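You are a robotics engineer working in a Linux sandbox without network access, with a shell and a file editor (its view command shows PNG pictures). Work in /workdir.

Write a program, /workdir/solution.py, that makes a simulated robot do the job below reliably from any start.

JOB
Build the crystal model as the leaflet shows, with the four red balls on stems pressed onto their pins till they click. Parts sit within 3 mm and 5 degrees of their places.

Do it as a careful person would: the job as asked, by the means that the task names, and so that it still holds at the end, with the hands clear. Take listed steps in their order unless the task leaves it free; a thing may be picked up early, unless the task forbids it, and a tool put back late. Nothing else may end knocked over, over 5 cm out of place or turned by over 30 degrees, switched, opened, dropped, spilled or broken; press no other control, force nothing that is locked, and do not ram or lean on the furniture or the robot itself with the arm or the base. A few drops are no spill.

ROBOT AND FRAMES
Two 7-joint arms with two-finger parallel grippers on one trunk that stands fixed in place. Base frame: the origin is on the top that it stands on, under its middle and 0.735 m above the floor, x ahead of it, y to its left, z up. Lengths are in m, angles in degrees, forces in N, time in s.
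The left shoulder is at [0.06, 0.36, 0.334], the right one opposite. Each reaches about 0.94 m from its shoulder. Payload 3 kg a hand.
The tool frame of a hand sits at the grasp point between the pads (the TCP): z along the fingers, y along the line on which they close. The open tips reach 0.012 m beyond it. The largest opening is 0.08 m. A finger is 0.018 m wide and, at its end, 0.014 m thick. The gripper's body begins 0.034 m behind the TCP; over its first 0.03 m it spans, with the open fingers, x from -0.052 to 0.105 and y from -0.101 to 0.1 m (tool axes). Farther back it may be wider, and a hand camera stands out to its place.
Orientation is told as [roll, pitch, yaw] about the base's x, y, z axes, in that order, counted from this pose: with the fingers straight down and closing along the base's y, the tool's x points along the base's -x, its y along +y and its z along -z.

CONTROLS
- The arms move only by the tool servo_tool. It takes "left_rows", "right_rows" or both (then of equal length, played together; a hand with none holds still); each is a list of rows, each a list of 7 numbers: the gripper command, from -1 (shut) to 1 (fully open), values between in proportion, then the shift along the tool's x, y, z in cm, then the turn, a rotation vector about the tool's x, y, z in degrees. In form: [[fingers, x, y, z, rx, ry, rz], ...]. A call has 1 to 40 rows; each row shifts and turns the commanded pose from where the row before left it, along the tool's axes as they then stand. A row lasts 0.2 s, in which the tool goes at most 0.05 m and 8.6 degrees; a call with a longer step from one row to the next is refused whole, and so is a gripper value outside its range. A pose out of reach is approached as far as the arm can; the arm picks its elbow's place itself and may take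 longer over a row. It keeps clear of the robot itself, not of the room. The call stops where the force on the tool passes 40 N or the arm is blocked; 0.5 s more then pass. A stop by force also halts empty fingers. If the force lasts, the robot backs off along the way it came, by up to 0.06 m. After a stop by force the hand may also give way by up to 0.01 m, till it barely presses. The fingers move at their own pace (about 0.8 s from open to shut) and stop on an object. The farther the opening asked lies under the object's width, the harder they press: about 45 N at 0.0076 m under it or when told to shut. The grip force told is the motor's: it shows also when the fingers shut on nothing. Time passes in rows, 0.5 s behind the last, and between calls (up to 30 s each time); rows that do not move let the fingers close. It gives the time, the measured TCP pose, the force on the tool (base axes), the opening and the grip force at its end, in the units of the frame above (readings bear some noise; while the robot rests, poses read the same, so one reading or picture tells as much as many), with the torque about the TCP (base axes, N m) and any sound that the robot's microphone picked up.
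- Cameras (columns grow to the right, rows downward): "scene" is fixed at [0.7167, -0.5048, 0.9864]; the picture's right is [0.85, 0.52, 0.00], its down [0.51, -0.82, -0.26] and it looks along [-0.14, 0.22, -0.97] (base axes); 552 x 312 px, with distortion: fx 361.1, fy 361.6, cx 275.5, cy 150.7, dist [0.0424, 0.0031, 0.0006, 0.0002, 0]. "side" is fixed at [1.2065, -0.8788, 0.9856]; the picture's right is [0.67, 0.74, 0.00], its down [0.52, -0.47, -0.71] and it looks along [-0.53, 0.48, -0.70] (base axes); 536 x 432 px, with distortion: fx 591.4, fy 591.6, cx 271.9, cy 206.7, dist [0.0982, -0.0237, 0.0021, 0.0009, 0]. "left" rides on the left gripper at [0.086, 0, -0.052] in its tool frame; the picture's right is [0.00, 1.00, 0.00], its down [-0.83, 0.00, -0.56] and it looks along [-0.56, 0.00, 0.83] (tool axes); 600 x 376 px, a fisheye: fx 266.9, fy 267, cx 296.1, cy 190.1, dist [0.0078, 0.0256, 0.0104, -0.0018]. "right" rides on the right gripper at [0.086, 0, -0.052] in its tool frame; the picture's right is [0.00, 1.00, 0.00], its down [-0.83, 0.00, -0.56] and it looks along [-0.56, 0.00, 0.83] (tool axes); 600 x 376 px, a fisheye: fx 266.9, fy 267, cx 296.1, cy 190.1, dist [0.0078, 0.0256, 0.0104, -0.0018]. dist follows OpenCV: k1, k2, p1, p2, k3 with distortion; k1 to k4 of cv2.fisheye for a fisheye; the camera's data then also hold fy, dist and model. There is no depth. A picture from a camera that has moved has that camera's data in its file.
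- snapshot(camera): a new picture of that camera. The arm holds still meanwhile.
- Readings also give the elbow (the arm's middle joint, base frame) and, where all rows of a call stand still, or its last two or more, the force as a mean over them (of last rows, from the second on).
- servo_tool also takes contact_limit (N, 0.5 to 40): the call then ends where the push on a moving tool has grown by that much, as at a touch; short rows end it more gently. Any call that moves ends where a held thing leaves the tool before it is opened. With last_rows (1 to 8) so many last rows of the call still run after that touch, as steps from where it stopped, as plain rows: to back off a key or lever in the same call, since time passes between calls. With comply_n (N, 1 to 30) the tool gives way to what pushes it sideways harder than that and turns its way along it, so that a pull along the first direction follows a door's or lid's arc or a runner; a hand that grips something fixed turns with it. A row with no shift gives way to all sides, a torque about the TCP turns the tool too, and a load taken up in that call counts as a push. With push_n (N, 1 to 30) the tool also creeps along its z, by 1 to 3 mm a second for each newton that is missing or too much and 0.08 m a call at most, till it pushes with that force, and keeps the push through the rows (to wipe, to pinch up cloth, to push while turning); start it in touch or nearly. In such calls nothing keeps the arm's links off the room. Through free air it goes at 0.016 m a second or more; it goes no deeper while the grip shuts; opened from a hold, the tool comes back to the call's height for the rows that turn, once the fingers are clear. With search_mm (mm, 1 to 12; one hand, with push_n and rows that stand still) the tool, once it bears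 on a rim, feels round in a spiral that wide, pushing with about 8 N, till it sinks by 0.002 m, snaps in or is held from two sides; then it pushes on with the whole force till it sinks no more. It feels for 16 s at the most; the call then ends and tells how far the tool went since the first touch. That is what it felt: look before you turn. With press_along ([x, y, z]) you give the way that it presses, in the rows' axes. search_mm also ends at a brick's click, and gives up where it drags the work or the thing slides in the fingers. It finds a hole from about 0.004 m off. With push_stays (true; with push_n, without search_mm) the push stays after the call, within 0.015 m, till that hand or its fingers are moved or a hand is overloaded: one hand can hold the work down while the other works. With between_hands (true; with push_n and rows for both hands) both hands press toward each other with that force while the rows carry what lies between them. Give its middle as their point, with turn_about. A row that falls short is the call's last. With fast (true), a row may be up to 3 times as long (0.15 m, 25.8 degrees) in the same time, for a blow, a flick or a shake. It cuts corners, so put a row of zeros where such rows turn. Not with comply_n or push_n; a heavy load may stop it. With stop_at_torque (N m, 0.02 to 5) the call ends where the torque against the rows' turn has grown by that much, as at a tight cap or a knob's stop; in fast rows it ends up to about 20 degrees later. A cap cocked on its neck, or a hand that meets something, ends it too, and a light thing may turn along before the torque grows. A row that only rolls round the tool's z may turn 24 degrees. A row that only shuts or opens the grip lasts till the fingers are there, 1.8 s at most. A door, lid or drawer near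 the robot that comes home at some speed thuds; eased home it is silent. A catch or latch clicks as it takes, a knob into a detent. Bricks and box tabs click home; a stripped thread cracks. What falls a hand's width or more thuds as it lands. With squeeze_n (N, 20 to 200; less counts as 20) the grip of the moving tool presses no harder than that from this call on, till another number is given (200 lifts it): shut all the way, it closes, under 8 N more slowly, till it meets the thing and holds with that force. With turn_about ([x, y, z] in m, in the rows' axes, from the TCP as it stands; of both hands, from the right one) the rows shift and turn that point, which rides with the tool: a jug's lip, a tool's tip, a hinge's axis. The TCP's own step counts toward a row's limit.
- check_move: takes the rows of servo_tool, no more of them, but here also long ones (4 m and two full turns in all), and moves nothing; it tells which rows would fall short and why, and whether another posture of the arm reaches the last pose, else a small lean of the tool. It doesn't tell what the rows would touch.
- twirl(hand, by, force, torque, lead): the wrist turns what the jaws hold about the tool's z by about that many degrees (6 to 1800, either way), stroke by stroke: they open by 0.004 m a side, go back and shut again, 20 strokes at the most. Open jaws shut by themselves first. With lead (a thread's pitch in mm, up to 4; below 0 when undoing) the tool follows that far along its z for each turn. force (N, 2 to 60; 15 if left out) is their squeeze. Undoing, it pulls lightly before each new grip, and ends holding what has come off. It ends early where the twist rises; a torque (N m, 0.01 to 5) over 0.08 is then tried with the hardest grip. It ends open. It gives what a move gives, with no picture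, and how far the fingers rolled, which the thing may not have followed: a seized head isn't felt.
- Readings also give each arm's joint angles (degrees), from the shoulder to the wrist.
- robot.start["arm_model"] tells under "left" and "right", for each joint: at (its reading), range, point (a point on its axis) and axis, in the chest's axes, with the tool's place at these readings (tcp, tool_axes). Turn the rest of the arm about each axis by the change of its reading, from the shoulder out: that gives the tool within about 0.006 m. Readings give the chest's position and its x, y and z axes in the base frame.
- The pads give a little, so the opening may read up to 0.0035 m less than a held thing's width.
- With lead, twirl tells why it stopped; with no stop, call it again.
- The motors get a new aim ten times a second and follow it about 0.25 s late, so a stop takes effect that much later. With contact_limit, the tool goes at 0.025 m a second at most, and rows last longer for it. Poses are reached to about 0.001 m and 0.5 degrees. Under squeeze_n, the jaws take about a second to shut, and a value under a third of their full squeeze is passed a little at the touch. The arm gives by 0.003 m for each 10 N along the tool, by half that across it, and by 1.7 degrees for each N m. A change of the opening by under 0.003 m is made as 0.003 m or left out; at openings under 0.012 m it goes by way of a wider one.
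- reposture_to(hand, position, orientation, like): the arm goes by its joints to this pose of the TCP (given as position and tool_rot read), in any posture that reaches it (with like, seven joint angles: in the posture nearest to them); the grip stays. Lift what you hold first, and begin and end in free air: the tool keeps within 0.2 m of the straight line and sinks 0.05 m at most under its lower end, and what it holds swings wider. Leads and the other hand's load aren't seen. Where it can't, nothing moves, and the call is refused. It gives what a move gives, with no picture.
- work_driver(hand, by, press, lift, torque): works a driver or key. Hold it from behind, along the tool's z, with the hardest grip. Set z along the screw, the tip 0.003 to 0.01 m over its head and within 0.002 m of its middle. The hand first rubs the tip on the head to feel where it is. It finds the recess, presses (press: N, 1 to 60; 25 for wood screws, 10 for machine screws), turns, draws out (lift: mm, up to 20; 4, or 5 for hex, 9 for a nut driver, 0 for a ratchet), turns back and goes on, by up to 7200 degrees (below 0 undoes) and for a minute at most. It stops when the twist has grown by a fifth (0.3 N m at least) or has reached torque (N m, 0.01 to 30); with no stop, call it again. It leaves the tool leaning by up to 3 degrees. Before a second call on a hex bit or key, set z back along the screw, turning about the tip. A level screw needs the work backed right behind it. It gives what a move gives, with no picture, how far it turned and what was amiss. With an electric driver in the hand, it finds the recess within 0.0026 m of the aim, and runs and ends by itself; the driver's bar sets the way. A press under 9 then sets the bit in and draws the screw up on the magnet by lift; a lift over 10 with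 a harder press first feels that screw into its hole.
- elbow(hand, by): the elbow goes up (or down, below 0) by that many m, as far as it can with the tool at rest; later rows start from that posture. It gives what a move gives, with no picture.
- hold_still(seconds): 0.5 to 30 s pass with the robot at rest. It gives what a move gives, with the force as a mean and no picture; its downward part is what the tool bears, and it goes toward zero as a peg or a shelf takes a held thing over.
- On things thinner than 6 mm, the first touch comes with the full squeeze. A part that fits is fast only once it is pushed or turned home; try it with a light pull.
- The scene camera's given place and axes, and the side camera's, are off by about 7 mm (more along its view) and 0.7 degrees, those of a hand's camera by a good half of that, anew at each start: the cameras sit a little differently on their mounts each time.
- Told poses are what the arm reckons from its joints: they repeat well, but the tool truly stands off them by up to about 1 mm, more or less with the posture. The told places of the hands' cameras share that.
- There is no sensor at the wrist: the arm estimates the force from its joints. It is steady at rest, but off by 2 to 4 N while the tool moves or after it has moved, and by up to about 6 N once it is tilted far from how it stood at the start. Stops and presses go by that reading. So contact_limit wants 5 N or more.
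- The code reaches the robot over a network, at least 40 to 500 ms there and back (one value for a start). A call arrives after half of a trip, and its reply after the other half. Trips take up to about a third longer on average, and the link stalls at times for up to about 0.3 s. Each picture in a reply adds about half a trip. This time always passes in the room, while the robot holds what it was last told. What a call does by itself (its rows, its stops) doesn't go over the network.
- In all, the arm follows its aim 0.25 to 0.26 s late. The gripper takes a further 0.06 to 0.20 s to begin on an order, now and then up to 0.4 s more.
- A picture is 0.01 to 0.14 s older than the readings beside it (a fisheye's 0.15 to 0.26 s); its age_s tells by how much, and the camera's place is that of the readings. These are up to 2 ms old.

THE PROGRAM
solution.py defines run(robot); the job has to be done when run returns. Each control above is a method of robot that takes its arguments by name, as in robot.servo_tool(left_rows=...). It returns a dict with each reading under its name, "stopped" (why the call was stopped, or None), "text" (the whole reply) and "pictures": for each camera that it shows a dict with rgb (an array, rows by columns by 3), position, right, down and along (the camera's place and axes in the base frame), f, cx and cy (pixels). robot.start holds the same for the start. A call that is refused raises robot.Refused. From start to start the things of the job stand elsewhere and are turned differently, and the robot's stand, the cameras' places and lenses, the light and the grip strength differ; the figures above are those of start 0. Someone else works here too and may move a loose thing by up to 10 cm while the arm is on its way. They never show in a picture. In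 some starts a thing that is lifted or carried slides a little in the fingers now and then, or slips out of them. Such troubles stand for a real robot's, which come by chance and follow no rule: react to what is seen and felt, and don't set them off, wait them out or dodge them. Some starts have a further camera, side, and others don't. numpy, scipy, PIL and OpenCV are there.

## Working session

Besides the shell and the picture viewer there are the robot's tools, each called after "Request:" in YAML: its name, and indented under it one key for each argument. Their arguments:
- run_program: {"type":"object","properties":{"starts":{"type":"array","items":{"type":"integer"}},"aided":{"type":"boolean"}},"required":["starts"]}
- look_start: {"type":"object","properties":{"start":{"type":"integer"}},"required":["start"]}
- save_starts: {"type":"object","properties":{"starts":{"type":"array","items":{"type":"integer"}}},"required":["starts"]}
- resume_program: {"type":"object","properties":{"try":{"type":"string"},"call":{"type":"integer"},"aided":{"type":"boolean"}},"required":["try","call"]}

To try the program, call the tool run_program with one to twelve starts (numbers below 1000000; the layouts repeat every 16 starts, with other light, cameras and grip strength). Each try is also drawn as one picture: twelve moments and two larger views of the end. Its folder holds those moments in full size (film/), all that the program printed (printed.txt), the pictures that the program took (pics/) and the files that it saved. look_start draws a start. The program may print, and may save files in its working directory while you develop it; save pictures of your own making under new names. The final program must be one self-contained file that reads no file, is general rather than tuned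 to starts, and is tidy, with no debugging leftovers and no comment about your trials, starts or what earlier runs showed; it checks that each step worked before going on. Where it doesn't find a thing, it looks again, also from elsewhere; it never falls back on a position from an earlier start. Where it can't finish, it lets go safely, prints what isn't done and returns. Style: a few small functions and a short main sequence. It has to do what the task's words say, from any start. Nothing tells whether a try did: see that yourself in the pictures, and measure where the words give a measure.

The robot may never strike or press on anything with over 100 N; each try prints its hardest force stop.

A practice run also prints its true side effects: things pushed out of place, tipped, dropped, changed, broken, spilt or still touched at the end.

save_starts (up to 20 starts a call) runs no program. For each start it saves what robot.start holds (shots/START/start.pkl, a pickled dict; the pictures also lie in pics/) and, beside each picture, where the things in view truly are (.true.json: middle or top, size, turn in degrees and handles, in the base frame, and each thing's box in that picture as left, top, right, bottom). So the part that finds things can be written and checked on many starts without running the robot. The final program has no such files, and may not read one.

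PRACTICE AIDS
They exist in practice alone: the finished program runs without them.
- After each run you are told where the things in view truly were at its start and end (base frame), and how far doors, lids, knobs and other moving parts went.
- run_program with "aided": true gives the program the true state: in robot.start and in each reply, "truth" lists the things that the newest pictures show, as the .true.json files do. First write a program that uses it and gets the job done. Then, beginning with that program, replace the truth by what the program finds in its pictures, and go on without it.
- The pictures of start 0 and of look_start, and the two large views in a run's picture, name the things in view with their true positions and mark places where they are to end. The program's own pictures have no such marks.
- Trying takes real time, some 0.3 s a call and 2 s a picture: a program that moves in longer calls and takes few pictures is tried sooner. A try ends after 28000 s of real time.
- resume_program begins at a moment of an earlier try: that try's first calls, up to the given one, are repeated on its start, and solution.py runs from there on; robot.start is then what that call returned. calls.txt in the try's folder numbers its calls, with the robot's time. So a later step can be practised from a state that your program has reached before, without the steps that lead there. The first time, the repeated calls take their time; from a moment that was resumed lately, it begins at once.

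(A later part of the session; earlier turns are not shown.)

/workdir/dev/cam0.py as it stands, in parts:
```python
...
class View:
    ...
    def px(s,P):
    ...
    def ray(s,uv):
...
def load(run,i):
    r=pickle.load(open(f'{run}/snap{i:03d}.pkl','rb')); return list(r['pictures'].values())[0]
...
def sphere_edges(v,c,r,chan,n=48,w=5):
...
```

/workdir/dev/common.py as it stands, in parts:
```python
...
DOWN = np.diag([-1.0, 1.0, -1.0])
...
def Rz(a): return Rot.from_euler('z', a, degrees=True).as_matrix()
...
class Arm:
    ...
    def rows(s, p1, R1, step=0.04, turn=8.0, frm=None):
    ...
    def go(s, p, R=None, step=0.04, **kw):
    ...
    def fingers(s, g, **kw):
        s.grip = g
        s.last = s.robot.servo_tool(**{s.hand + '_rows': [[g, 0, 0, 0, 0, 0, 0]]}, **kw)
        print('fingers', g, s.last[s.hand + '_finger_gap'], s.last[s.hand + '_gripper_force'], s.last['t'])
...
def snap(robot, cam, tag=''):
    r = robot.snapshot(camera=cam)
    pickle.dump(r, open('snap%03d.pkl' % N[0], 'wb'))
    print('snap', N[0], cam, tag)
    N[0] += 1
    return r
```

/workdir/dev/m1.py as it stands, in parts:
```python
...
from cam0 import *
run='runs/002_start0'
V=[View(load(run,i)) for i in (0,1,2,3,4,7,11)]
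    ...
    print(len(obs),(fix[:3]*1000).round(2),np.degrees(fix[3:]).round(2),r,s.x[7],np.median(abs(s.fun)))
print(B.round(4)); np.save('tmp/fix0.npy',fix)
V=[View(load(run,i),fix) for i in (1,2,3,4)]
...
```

View /workdir/tmp/a.png

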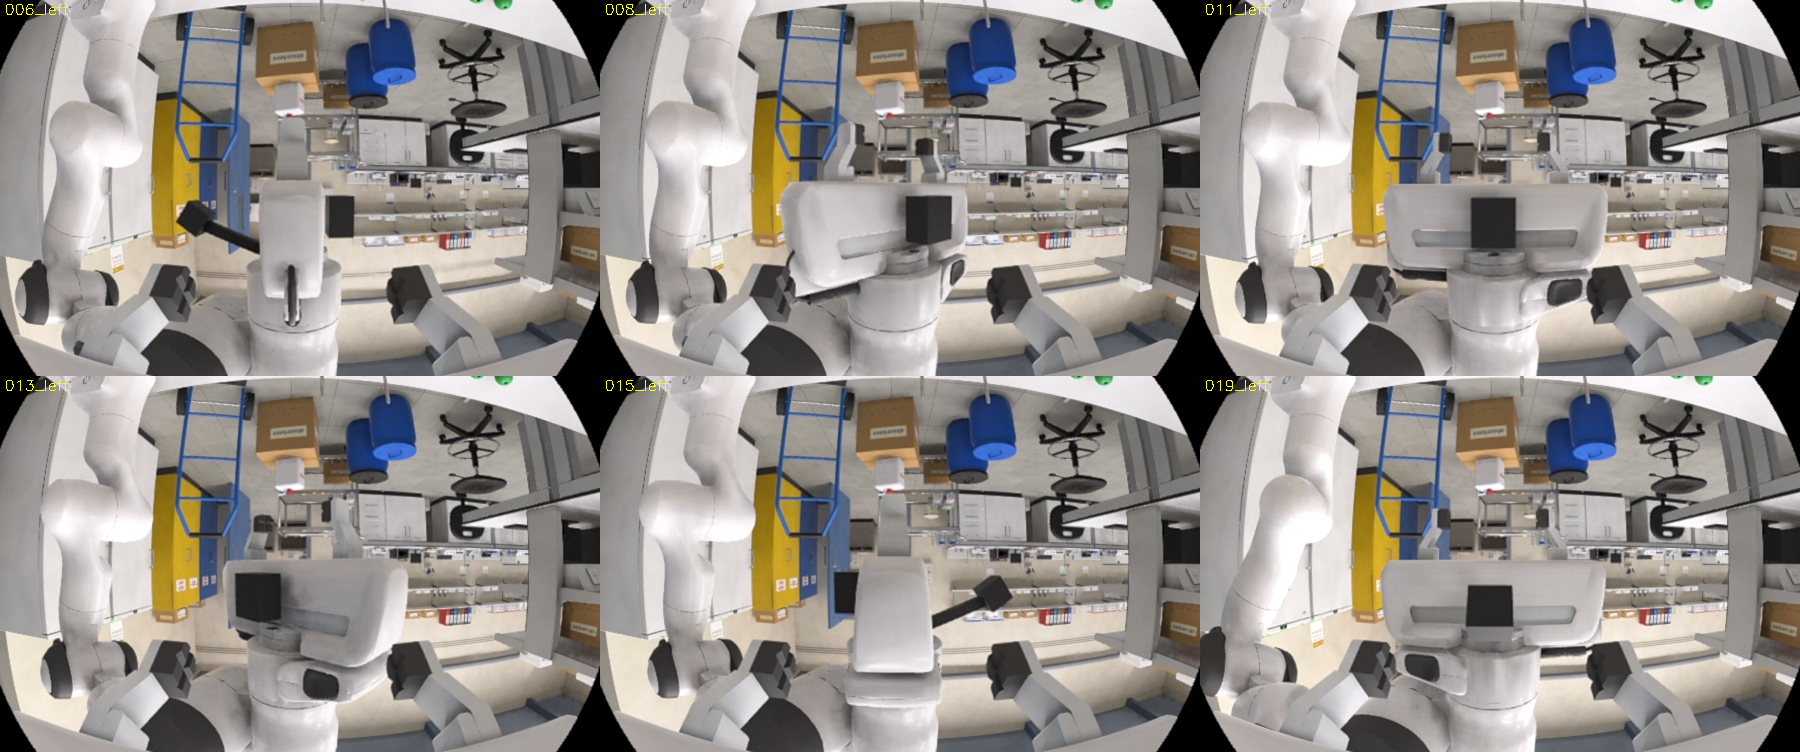

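View /workdir/tmp/b.png

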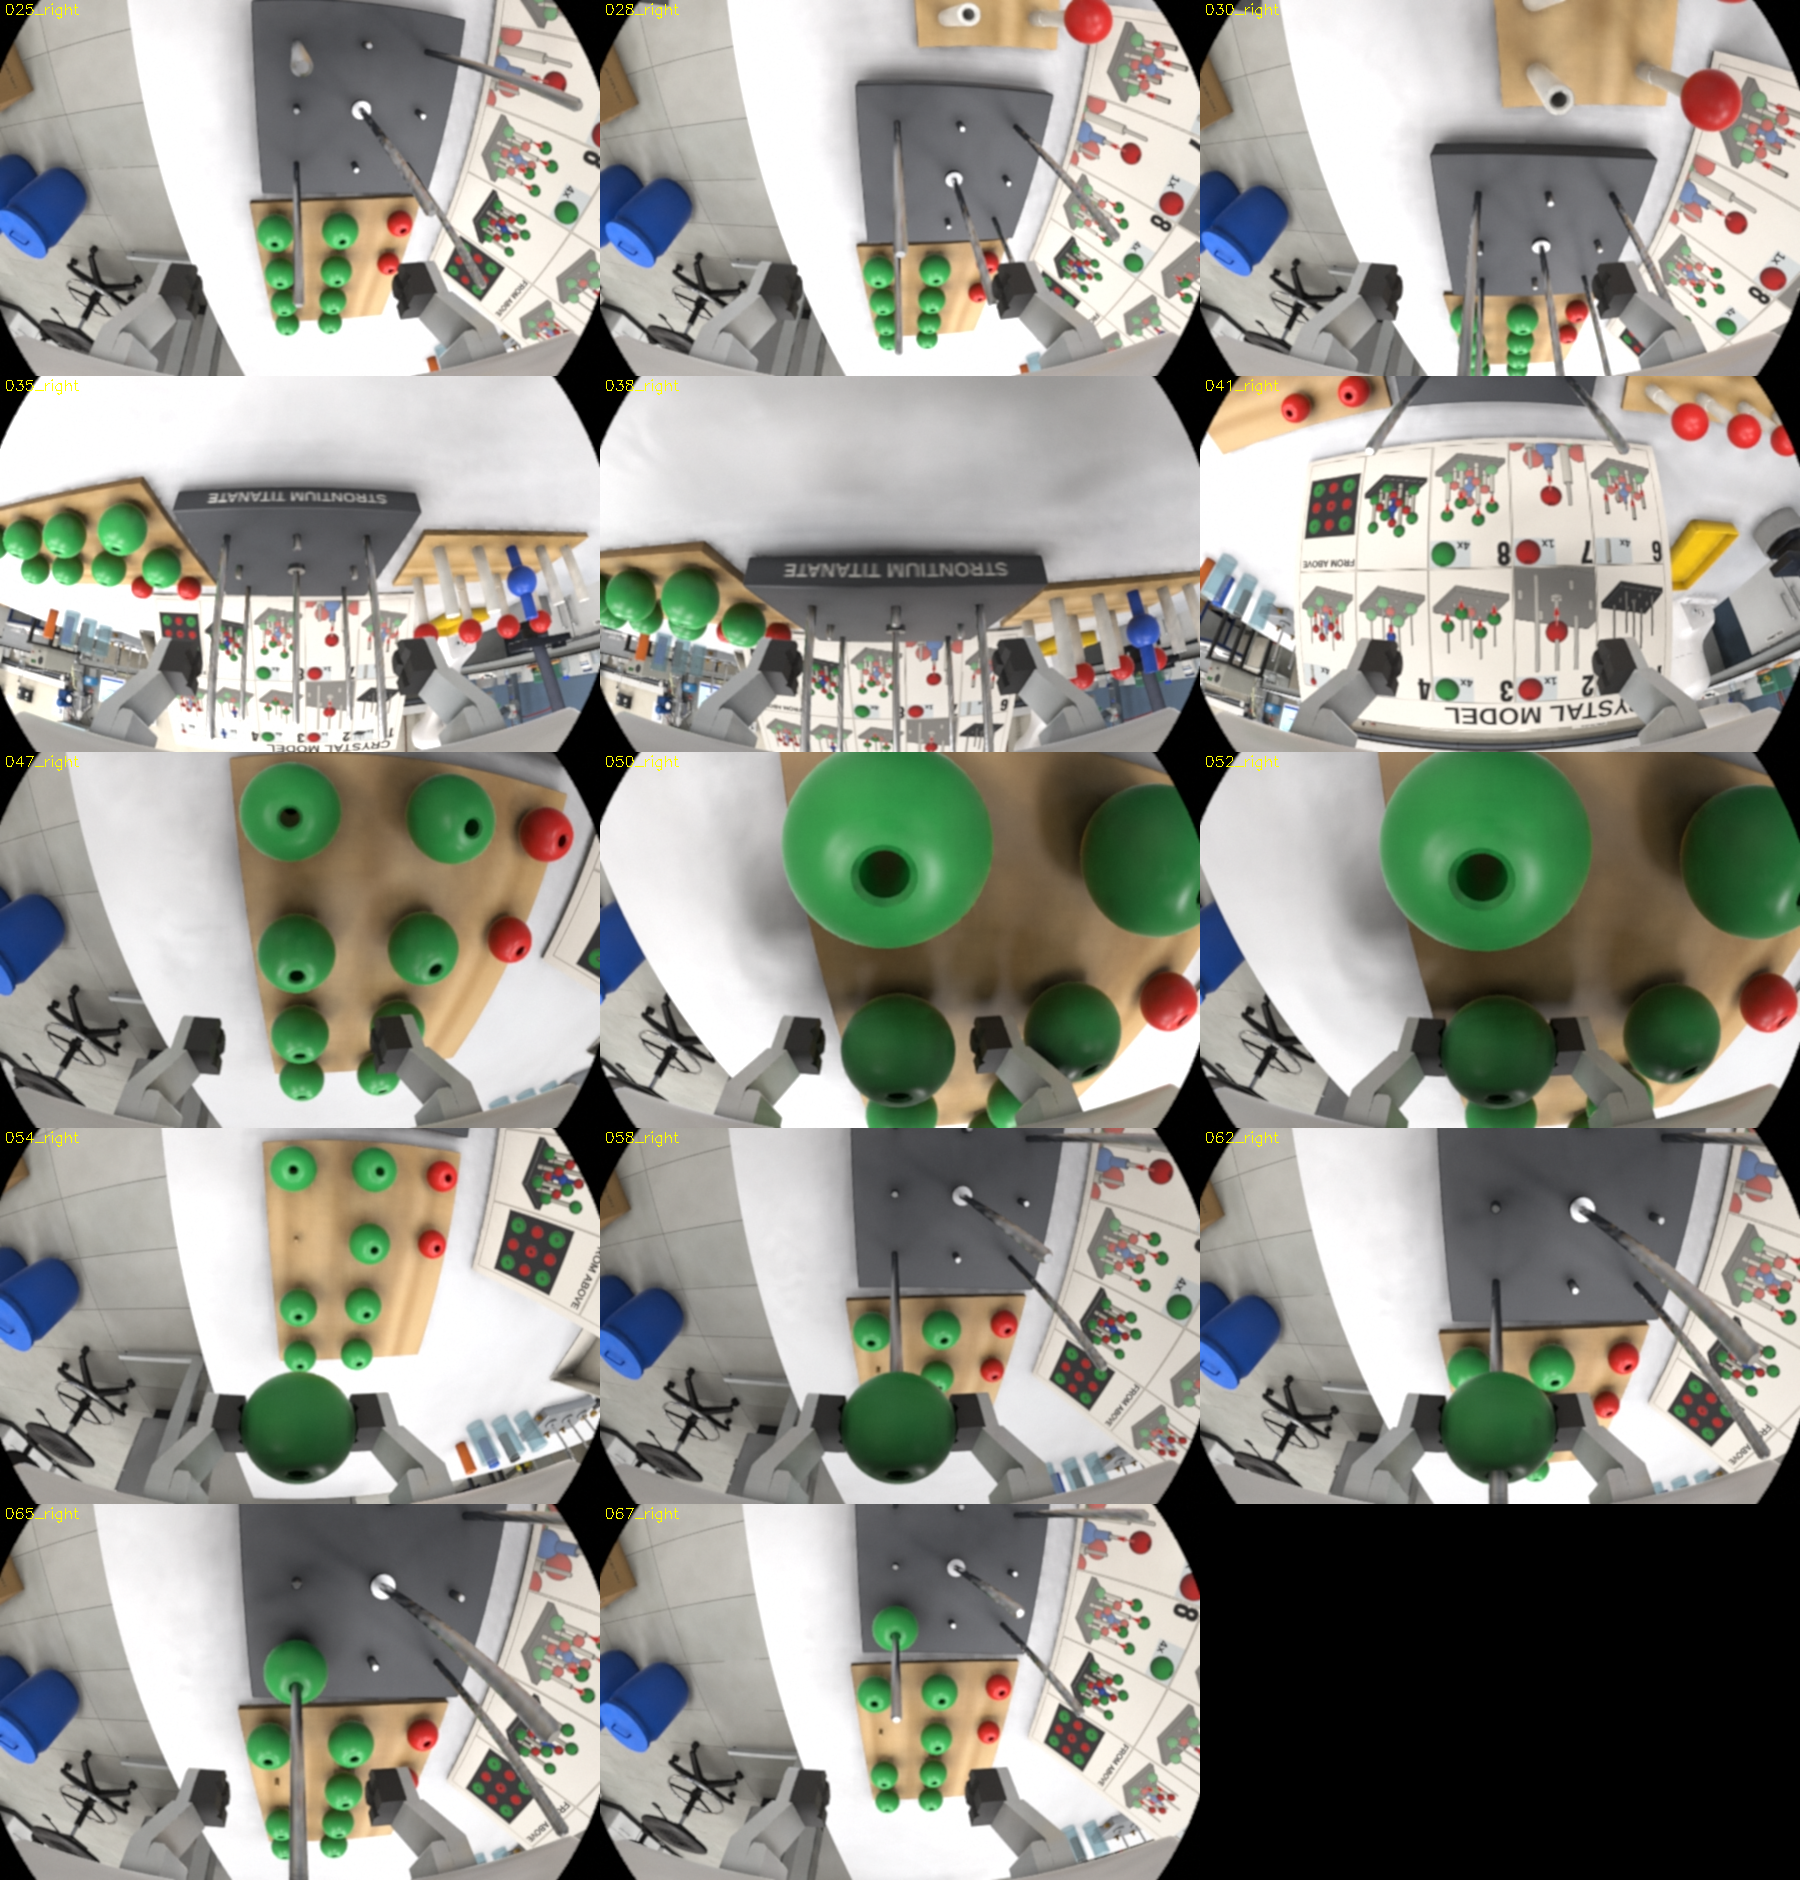

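```bash
cd /workdir; cat > dev/m2.py <<'E'
import sys; sys.path.insert(0,'dev')
from cam0 import *
from common import *
run='runs/003_start0'
# rectify onto the tool's xz / yz planes, 1px = 0.5 mm
outs=[]
for i,yaw,ax,off in ((0,0,0,0),(4,180,0,0),(2,90,1,-0.04),(5,-90,1,0.086)):
    v=View(load(run,i)); R=Rz(yaw)@DOWN; p=np.array([0.45,-0.16,0.40])
    a,z=np.meshgrid(np.arange(-0.13,0.13,0.0003),np.arange(-0.2,0.03,0.0003))
    T=np.zeros(a.shape+(3,)); T[...,ax]=a; T[...,2]=z; T[...,1-ax]=off
    uv=v.px(p+T@R.T).astype(np.float32)
    im=cv2.remap(v.rgb[...,::-1].copy(),uv[...,0],uv[...,1],cv2.INTER_CUBIC)
    for g in np.arange(-0.12,0.121,0.02):
        x=int((g+0.13)/0.0003); cv2.line(im,(x,0),(x,999),(0,200,0),1); cv2.putText(im,'%d'%round(g*1000),(x+2,12),0,0.45,(0,0,255),1)
    for g in np.arange(-0.18,0.021,0.02):
        y=int((g+0.2)/0.0003); cv2.line(im,(0,y),(999,y),(0,200,0),1); cv2.putText(im,'%d'%round(g*1000),(2,y-2),0,0.45,(0,0,255),1)
    outs.append(im); print(v.p)
cv2.imwrite('tmp/a.png',np.vstack([np.hstack(outs[:2]),np.hstack(outs[2:])]))
E
python3 dev/m2.py
```

```text
[0.4507 0.0818 0.437 ]
[0.4507 0.0816 0.4372]
[0.4507 0.0816 0.4372]
[0.4507 0.0816 0.4372]
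```

View /workdir/tmp/a.png

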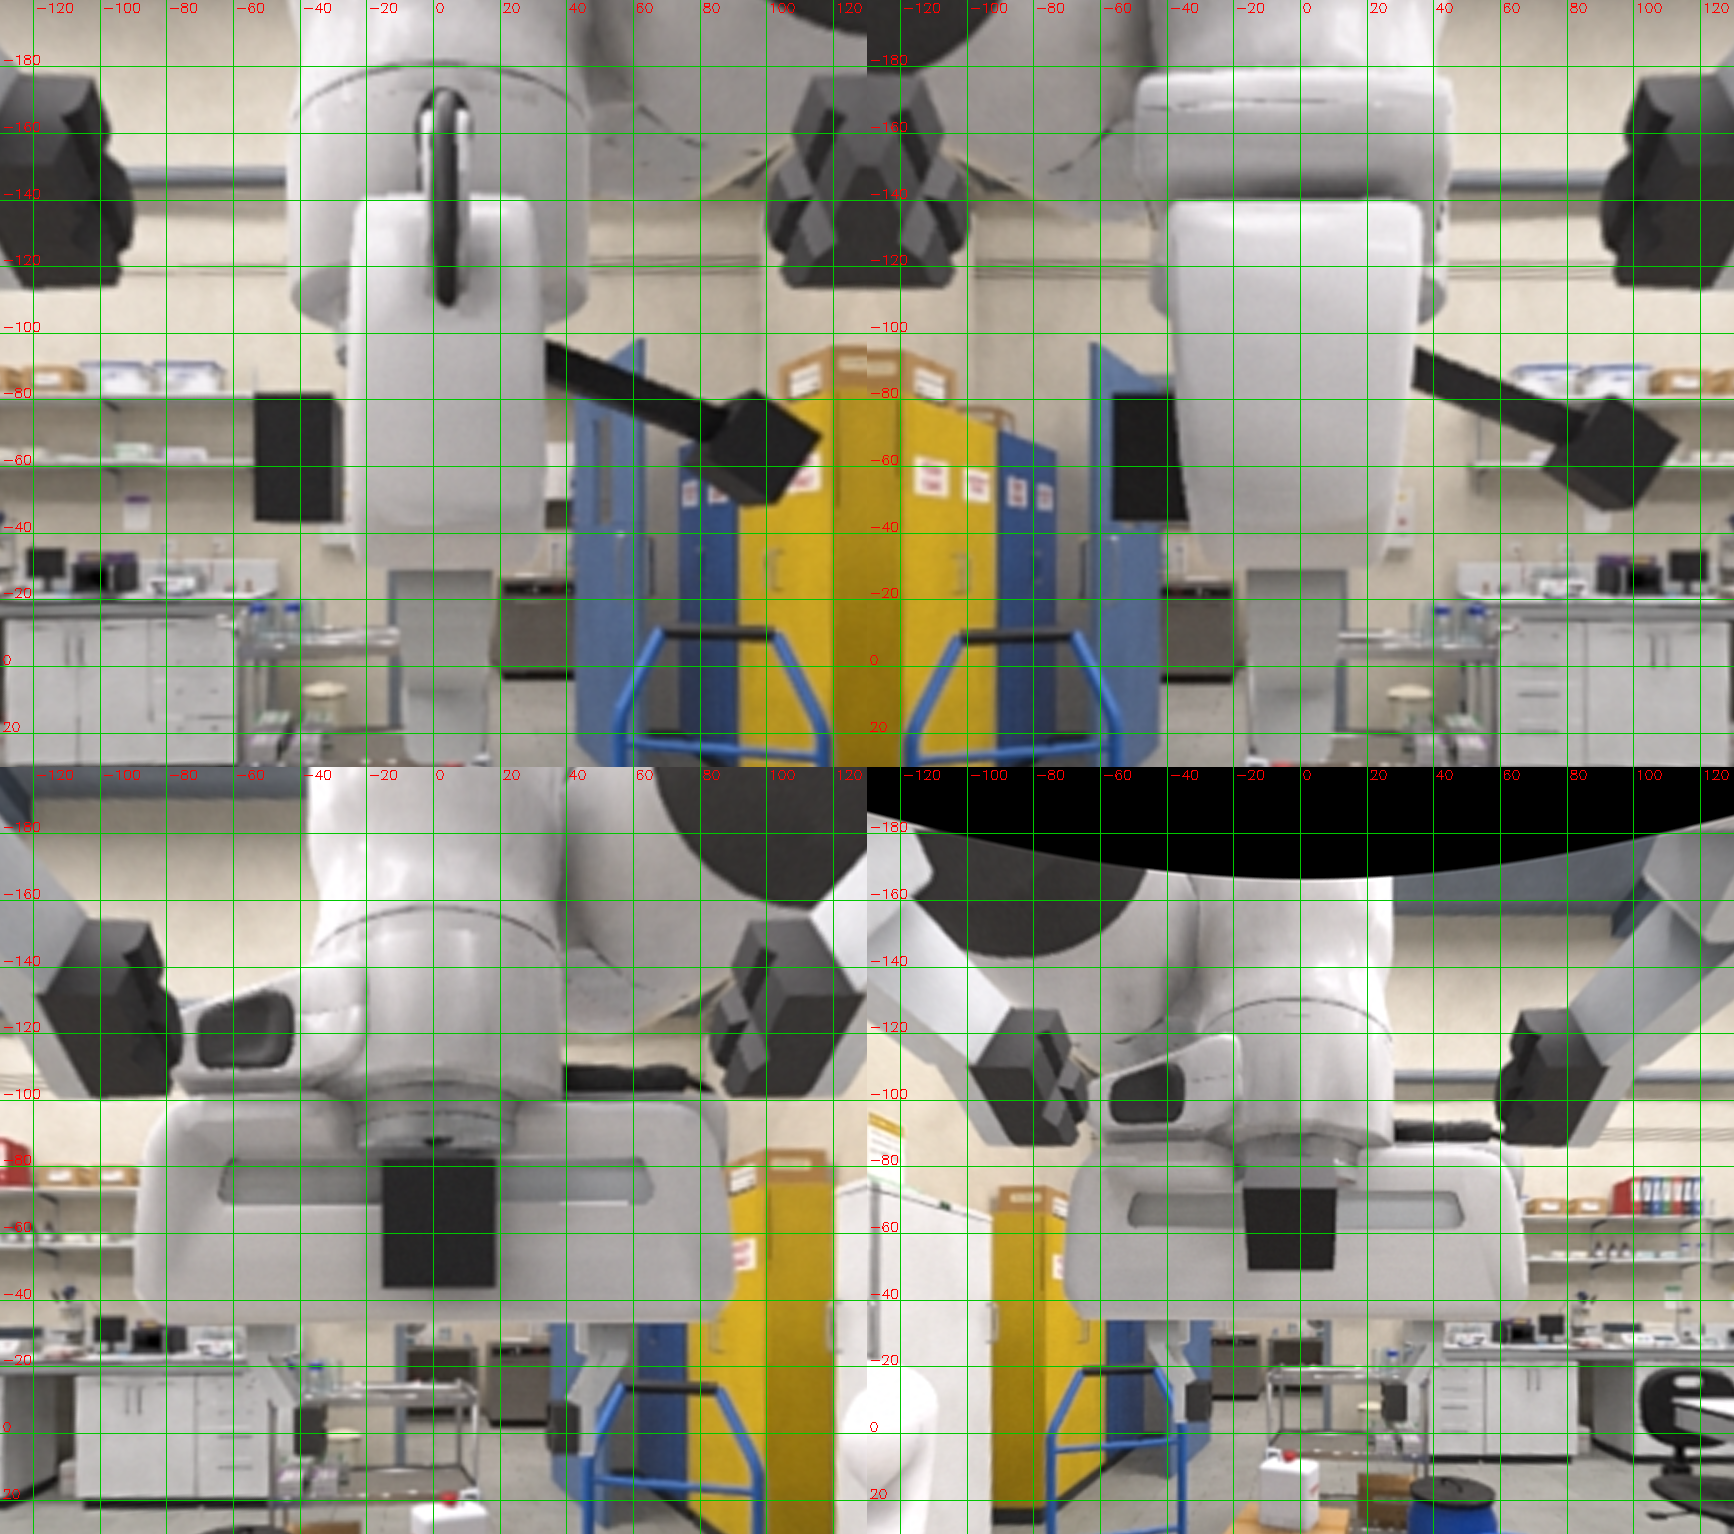

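```bash
cd /workdir; cat > dev/m3.py <<'E'
import sys; sys.path.insert(0,'dev')
from cam0 import *
fix=np.load('tmp/fix0.npy')
V=[View(load('runs/002_start0',i),fix) for i in (3,4,9,10)]+[View(load('runs/003_start0',i),fix) for i in (8,)]
for name,B,r0,chf in (('stem',np.array([[0.205+0.0645*k*np.cos(.087),-0.191+0.0645*k*np.sin(.087),0.082] for k in range(4)]),0.0155,lambda f:f[...,0]-np.maximum(f[...,1],f[...,2])-30),('ti',np.array([[0.307,-0.262,0.049]]),0.017,lambda f:f[...,2]-np.maximum(f[...,1],f[...,0]))):
  for b in B:
    r=r0
    for it in range(5):
        obs=[(v,e) for v in V for e in [sphere_edges(v,b,r,chf(v.rgb.astype(float)),w=9 if it<2 else 4)] if len(e)>20]
        def res(x):
            return np.concatenate([(np.arccos(v.ray(e)@(x[:3]-v.p)/np.linalg.norm(x[:3]-v.p))-np.arcsin(x[3]/np.linalg.norm(x[:3]-v.p)))*267 for v,e in obs])
        s=least_squares(res,np.r_[b,r],loss='cauchy',f_scale=0.5,x_scale='jac'); b=s.x[:3]; r=s.x[3]
    print(name,len(obs),s.x.round(4),np.median(abs(s.fun)).round(2))
def rect(v,o,ax,ay,w,h,res=0.0001,g=0.005):
    a,z=np.meshgrid(np.arange(-w,w,res),np.arange(h,-h,-res))
    uv=v.px(np.array(o)+a[...,None]*np.array(ax)+z[...,None]*np.array(ay)).astype(np.float32)
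    im=cv2.remap(v.rgb[...,::-1].copy(),uv[...,0],uv[...,1],cv2.INTER_CUBIC)
    for t in np.arange(-int(w/g),int(w/g)+1)*g:
        x=int((t+w)/res); cv2.line(im,(x,0),(x,12),(0,0,255),1)
    for t in np.arange(-int(h/g),int(h/g)+1)*g:
        y=int((h-t)/res); cv2.line(im,(0,y),(12,y),(0,0,255),1); cv2.putText(im,'%.0f'%((t+(o[2] if ay[2] else 0))*1000),(14,y+4),0,0.4,(0,0,255),1)
    return im
def side(v,xy,z,w,h):
    d=np.r_[np.array(xy)-v.p[:2],0]; d/=np.linalg.norm(d)
    return rect(v,[xy[0],xy[1],z],np.cross(d,[0,0,1]),[0,0,1],w,h)
v=View(load('runs/003_start0',10),fix); v2=View(load('runs/003_start0',9),fix)
cv2.imwrite('tmp/a.png',np.hstack([side(v,(0.550,-0.2945),0.05,0.015,0.05),side(v,(0.550,-0.2394),0.05,0.015,0.05),side(v,(0.404,-0.254),0.05,0.015,0.05),side(V[3],(0.307,-0.262),0.05,0.02,0.05),side(V[3],(0.269,-0.1853),0.05,0.02,0.05),side(V[2],(0.334,-0.1797),0.05,0.02,0.05)]))
cv2.imwrite('tmp/b.png',np.hstack([rect(V[4],[0.404,-0.254,0.08],[1,0,0],[0,1,0],0.012,0.012,0.00005,0.001),rect(V[3],[0.307,-0.262,0.0905],[1,0,0],[0,1,0],0.012,0.012,0.00005,0.001),rect(View(load('runs/003_start0',13),fix),[0.6886,-0.3178,0.046],[1,0,0],[0,1,0],0.012,0.012,0.00005,0.001),rect(View(load('runs/003_start0',6),fix),[0.4947,-0.2942,0.17],[1,0,0],[0,1,0],0.012,0.012,0.00005,0.001)]))
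E
python3 dev/m3.py
```

```text
stem 4 [ 0.2041 -0.1898  0.0814  0.0152] 0.23
stem 4 [ 0.2677 -0.1845  0.0814  0.0152] 0.22
stem 4 [ 0.3312 -0.1791  0.0816  0.0153] 0.22
stem 5 [ 0.3945 -0.1738  0.0819  0.0153] 0.21
ti 4 [ 0.3062 -0.2619  0.0482  0.0174] 0.22
```

View /workdir/tmp/a.png

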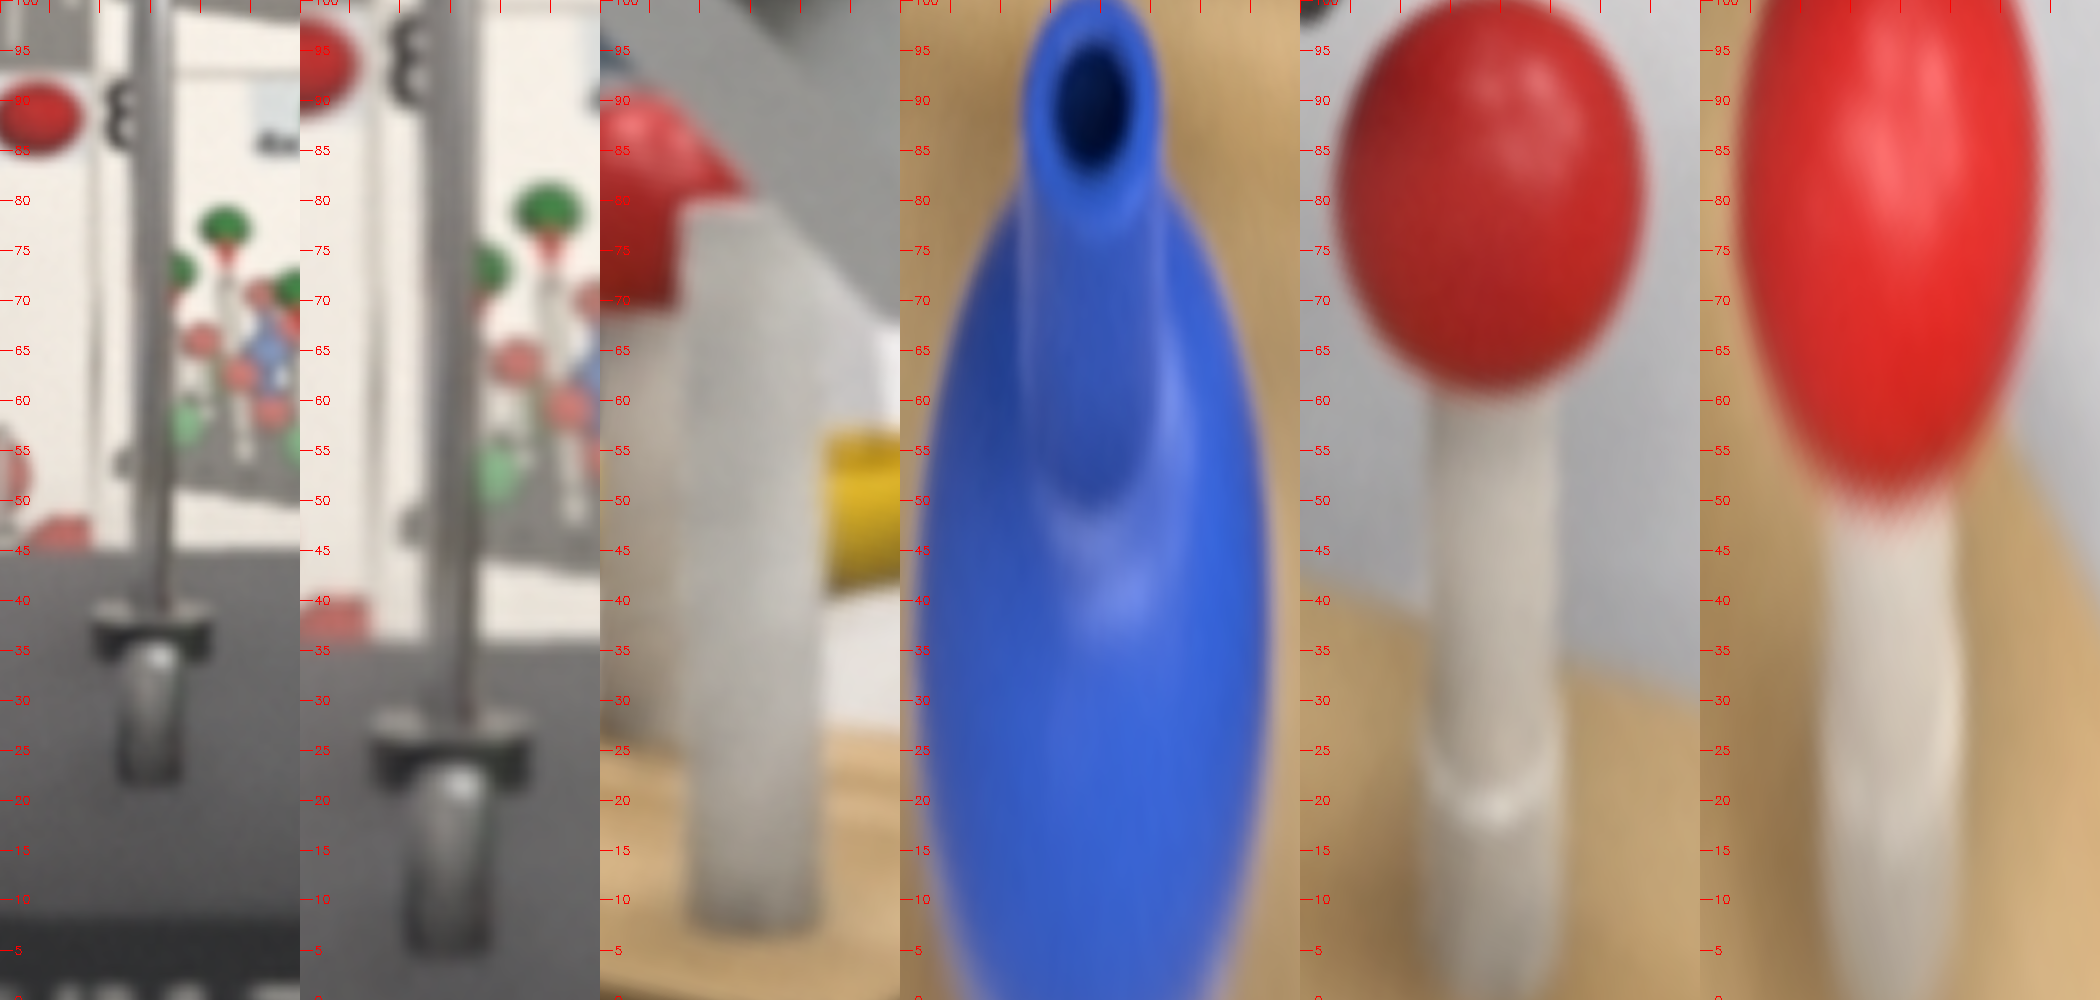

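View /workdir/tmp/b.png

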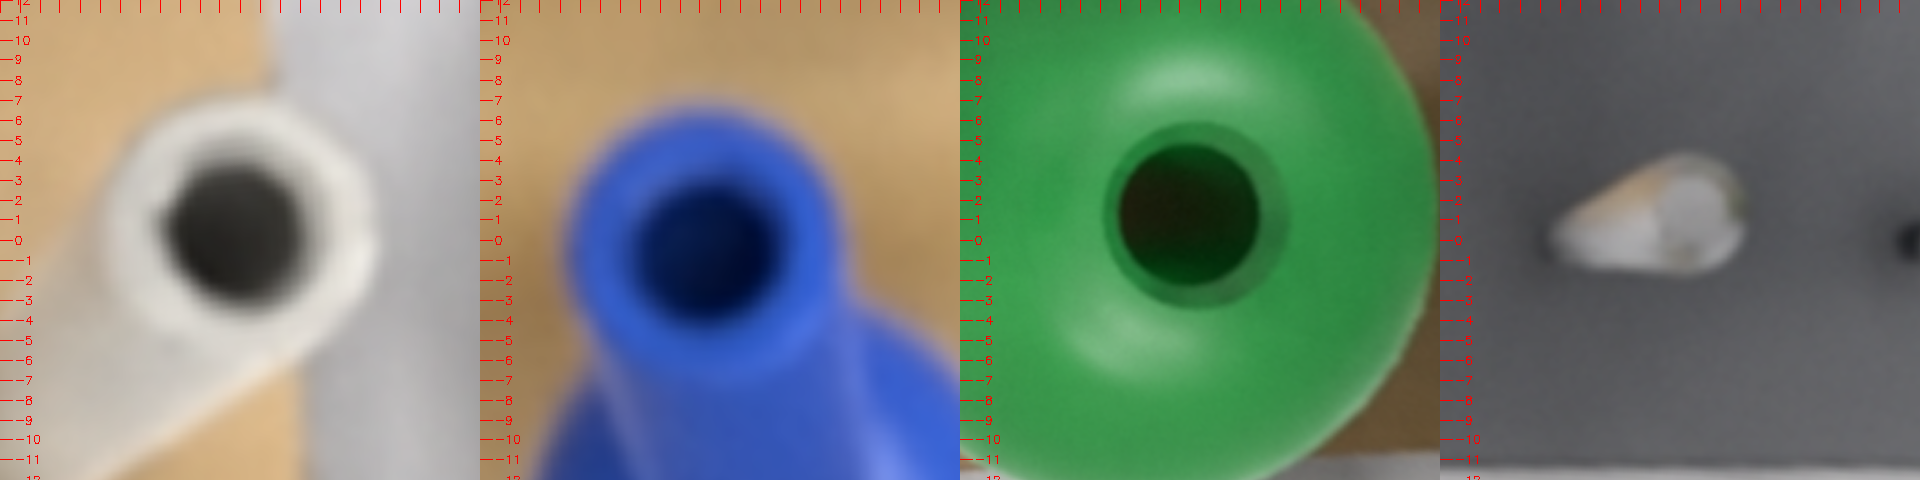

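```bash
cd /workdir; cat > dev/e3.py <<'E'
def brief(r, tag):
    l = r.last
    print(tag, l['right_position'], l['right_tool_rot'], 'F', l['right_ft_force'], l.get('right_mean force'), 'gap', l['right_finger_gap'], l['stopped'], {k: v for k, v in l.items() if not k.startswith(('left', 'right', 'chest', 'text', 'pict', 'truth', 'stopped'))})
def raw(r, rows, **kw):
    r.last = r.robot.servo_tool(right_rows=[[r.grip] + list(x) for x in rows], **kw); brief(r, str(rows[0]) + 'x%d' % len(rows))
Z = [0] * 6
def run(robot):
    r = Arm(robot, 'right'); l = Arm(robot, 'left')
    l.go([0.40, 0.25, 0.45], DOWN)
    r.go([0.45, -0.26, 0.30], Rz(0) @ DOWN); brief(r, 'arr')
    for k in range(2): raw(r, [Z])
    r.last = robot.hold_still(seconds=2); brief(r, 'hold')
    for d in (0.03, 0.03, 0.03, -0.03, -0.03, -0.03, 0.1, -0.1, 1, -1, 1, -1):
        raw(r, [[0, d, 0, 0, 0, 0]])
    for d in (1, -1, 1, -1):
        raw(r, [[0, d, 0, 0, 0, 0], Z, Z, Z, Z, Z])
    for d in (1, -1, 1, -1):
        raw(r, [[0, d / 5, 0, 0, 0, 0]] * 5)
    for d in (1, -1, 1, -1):
        raw(r, [[0, d * 4, 0, 0, 0, 0]] * 3)
    G = Rz(45) @ DOWN
    r.fingers(0.2)
    r.go([0.395, -0.174, 0.25], G); r.go([0.395, -0.174, 0.14], G); snap(robot, 'right')
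    r.go([0.395, -0.174, 0.083], G, contact_limit=10); snap(robot, 'right')
    r.fingers(-1); brief(r, 'shut'); snap(robot, 'right')
    r.go([0.395, -0.174, 0.12], G, step=0.01); snap(robot, 'right')
    r.go([0.395, -0.174, 0.27], G); snap(robot, 'right')
    r.go([0.550, -0.2945, 0.27], G); snap(robot, 'right')
    r.go([0.550, -0.2945, 0.19], G); snap(robot, 'right')
    r.go([0.550, -0.2945, 0.115], G, contact_limit=8); snap(robot, 'right'); snap(robot, 'side')
    for k in range(14):
        raw(r, [[0, 0, 0.2, 0, 0, 0], Z, Z])
        if r.last['right_ft_force'][2] > 28 or r.last['stopped']: break
    snap(robot, 'right')
    for k in range(7):
        raw(r, [[0, 0, -0.2, 0, 0, 0], Z, Z])
        if r.last['right_ft_force'][2] < -4 or r.last['stopped']: break
    r.fingers(0.1); brief(r, 'open'); snap(robot, 'right')
    r.go([0.550, -0.2945, 0.25], G)
    r.fingers(-0.1)
    r.go([0.404, -0.254, 0.25], DOWN); r.go([0.404, -0.254, 0.13], DOWN); snap(robot, 'right')
    r.go([0.404, -0.254, 0.066], DOWN, contact_limit=10); snap(robot, 'right')
    r.fingers(-1); brief(r, 'shut'); snap(robot, 'right')
    r.go([0.404, -0.254, 0.11], DOWN, step=0.01); snap(robot, 'right')
    r.go([0.404, -0.254, 0.25], DOWN); snap(robot, 'right')
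    r.go([0.6047, -0.2942, 0.25], DOWN); r.go([0.6047, -0.2942, 0.235], DOWN); snap(robot, 'right')
    r.go([0.6047, -0.2942, 0.145], DOWN, contact_limit=8, step=0.005); brief(r, 'thread'); snap(robot, 'right')
    if not r.last['stopped']:
        r.fingers(-0.2); brief(r, 'open'); snap(robot, 'right')
    r.go([0.6047, -0.2942, 0.25], DOWN); snap(robot, 'right')
E
cat dev/common.py dev/e3.py > solution.py
```

```text
(no output)
```

Request:
run_program:
  starts: [0]

```text
start 0: the program ran to its end; ended at 106 s after 93 calls; force stops 0; side effects: none; picture: runs/004_start0/film.png
truly, at the start (base frame, m): strontium ball middle [0.689, -0.318, 0.027], turned 2.0 degrees; spacer tube middle [0.209, -0.271, 0.044], turned 5.0 degrees; strontium ball middle [0.686, -0.246, 0.027], turned 2.0 degrees; strontium ball middle [0.761, -0.315, 0.027], turned 2.0 degrees; spacer tube middle [0.258, -0.267, 0.044], turned 5.0 degrees; strontium ball middle [0.758, -0.243, 0.027], turned 2.0 degrees; strontium ball middle [0.833, -0.312, 0.027], turned 2.0 degrees; spacer tube middle [0.356, -0.258, 0.044], turned 5.0 degrees; strontium ball middle [0.83, -0.24, 0.027], turned 2.0 degrees; strontium ball middle [0.904, -0.31, 0.027], turned 2.0 degrees; spacer tube middle [0.404, -0.254, 0.044], turned 5.0 degrees; strontium ball middle [0.902, -0.238, 0.027], turned 2.0 degrees; oxygen ball middle [0.683, -0.174, 0.022], turned 2.0 degrees; oxygen ball middle [0.755, -0.171, 0.022], turned 2.0 degrees; titanium ball middle [0.307, -0.262, 0.049], turned 5.0 degrees; oxygen stem middle [0.205, -0.191, 0.053], turned 95.0 degrees
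truly, at the end (base frame, m): strontium ball middle [0.689, -0.318, 0.027], turned 2.0 degrees; spacer tube middle [0.209, -0.271, 0.044], turned 5.0 degrees; strontium ball middle [0.686, -0.246, 0.027], turned 2.0 degrees; strontium ball middle [0.761, -0.315, 0.027], turned 2.0 degrees; spacer tube middle [0.258, -0.267, 0.044], turned 5.0 degrees; strontium ball middle [0.758, -0.243, 0.027], turned 2.0 degrees; strontium ball middle [0.833, -0.312, 0.027], turned 2.0 degrees; spacer tube middle [0.356, -0.258, 0.044], turned 5.0 degrees; strontium ball middle [0.83, -0.24, 0.027], turned 2.0 degrees; strontium ball middle [0.904, -0.31, 0.027], turned 2.0 degrees; spacer tube middle [0.605, -0.295, 0.058], turned 7.0 degrees; strontium ball middle [0.902, -0.238, 0.027], turned 2.0 degrees; oxygen ball middle [0.683, -0.174, 0.022], turned 2.0 degrees; oxygen ball middle [0.755, -0.171, 0.022], turned 2.0 degrees; titanium ball middle [0.307, -0.262, 0.049], turned 5.0 degrees; oxygen stem middle [0.205, -0.191, 0.053], turned 95.0 degrees
: 78.1}
[0, 0, -0.2, 0, 0, 0]x3 [0.5501, -0.2945, 0.0966] [0.2, 0.2, 44.7] F [-1.1, -2.8, -2.3] [-0.8, -2.38, -2.13] gap 0.03 None {'t': 79.3}
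[0, 0, -0.2, 0, 0, 0]x3 [0.5501, -0.2945, 0.0966] [0.2, 0.3, 44.7] F [-1.7, -2.5, -4.5] [-1.68, -2.64, -4.54] gap 0.03 None {'t': 80.5}
fingers 0.1 0.044 0.0 81.9
open [0.5501, -0.2945, 0.0966] [0.2, 0.3, 44.7] F [-0.5, 0.3, -0.3] [-0.57, -0.2, -0.48] gap 0.044 None {'t': 81.9}
snap 10 right 
go right [ 0.55   -0.2945  0.25  ] err [-0.1  0.3  2.5] [ 0.   0.  -0.3] None F [0.1, 0.4, 0.0] q [-6.4, -3.3, 14.0, 135.0, 1.1, 48.1, -38.4] t 83.5 []
fingers -0.1 0.0358 0.1 84.5
go right [ 0.404 -0.254  0.25 ] err [-1.   0.3  0.1] [-0.4 -0.1  0.6] None F [-0.6, 0.7, -0.8] q [-2.8, -28.7, 21.0, 158.8, 13.7, 48.8, 7.3] t 86.2 []
go right [ 0.404 -0.254  0.13 ] err [-0.2 -0.2  0.6] [ 0.1 -0.  -0.6] None F [-0.5, 1.1, -0.3] q [-6.3, -7.5, 25.3, 163.4, 7.9, 23.6, 11.1] t 87.6 []
snap 11 right 
go right [ 0.404 -0.254  0.066] err [0.7 0.4 0.3] [ 0.1 -0.  -0.1] None F [-0.6, -0.1, 0.2] q [-6.3, 8.3, 19.5, 161.8, -15.4, 10.7, 28.0] t 91.0 []
snap 12 right 
fingers -1 0.0134 45.0 92.3
shut [0.4046, -0.2537, 0.0662] [-0.1, 0.0, 0.1] F [-0.7, -0.1, 0.4] [-0.57, -0.19, 0.41] gap 0.0134 None {'t': 92.3}
snap 13 right 
go right [ 0.404 -0.254  0.11 ] err [ 0.  -0.6 -0.1] [0.1 0.1 0.2] None F [-0.3, -0.2, 0.4] q [-8.3, -2.7, 26.2, 163.4, 3.5, 19.2, 14.9] t 94.0 []
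snap 14 right 
go right [ 0.404 -0.254  0.25 ] err [ 0.   0.3 -0.4] [-0.   0.2  0.3] None F [-1.3, 0.1, 0.4] q [-6.2, -28.8, 24.5, 158.3, 15.3, 49.5, 5.8] t 95.6 []
snap 15 right 
go right [ 0.6047 -0.2942  0.25  ] err [1.3 0.3 0.3] [-0.3 -0.1 -0.4] None F [-0.5, 0.1, -1.3] q [-15.1, 6.2, 22.2, 124.1, -2.7, 49.9, 8.3] t 97.7 []
go right [ 0.6047 -0.2942  0.235 ] err [-0.8  0.3 -0.6] [0.3 0.1 0.1] None F [-1.5, 0.9, -0.3] q [-14.7, 7.5, 22.0, 125.1, -4.2, 48.1, 10.0] t 98.5 []
snap 16 right 
go right [ 0.6047 -0.2942  0.145 ] err [0.3 0.2 0.5] [ 0.1 -0.3  0.1] None F [0.2, 1.1, 0.3] q [-12.8, 17.3, 19.4, 127.7, -9.8, 36.1, 13.9] t 102.8 []
thread [0.605, -0.294, 0.1455] [-0.1, -0.3, -0.1] F [0.2, 1.1, 0.3] None gap 0.0134 None {'t': 102.8}
snap 17 right 
fingers -0.2 0.0323 0.0 104.2
open [0.605, -0.2941, 0.1454] [0.4, -0.1, -0.1] F [-0.2, 1.6, -0.3] [-0.08, 1.43, -0.28] gap 0.0323 None {'t': 104.2}
snap 18 right 
go right [ 0.6047 -0.2942  0.25  ] err [-0.5  0.5  0.6] [ 0.  -0.3  0.2] None F [-0.4, 1.1, -0.3] q [-14.1, 5.8, 21.4, 124.6, -2.8, 49.7, 9.1] t 105.5 []
snap 19 right
```

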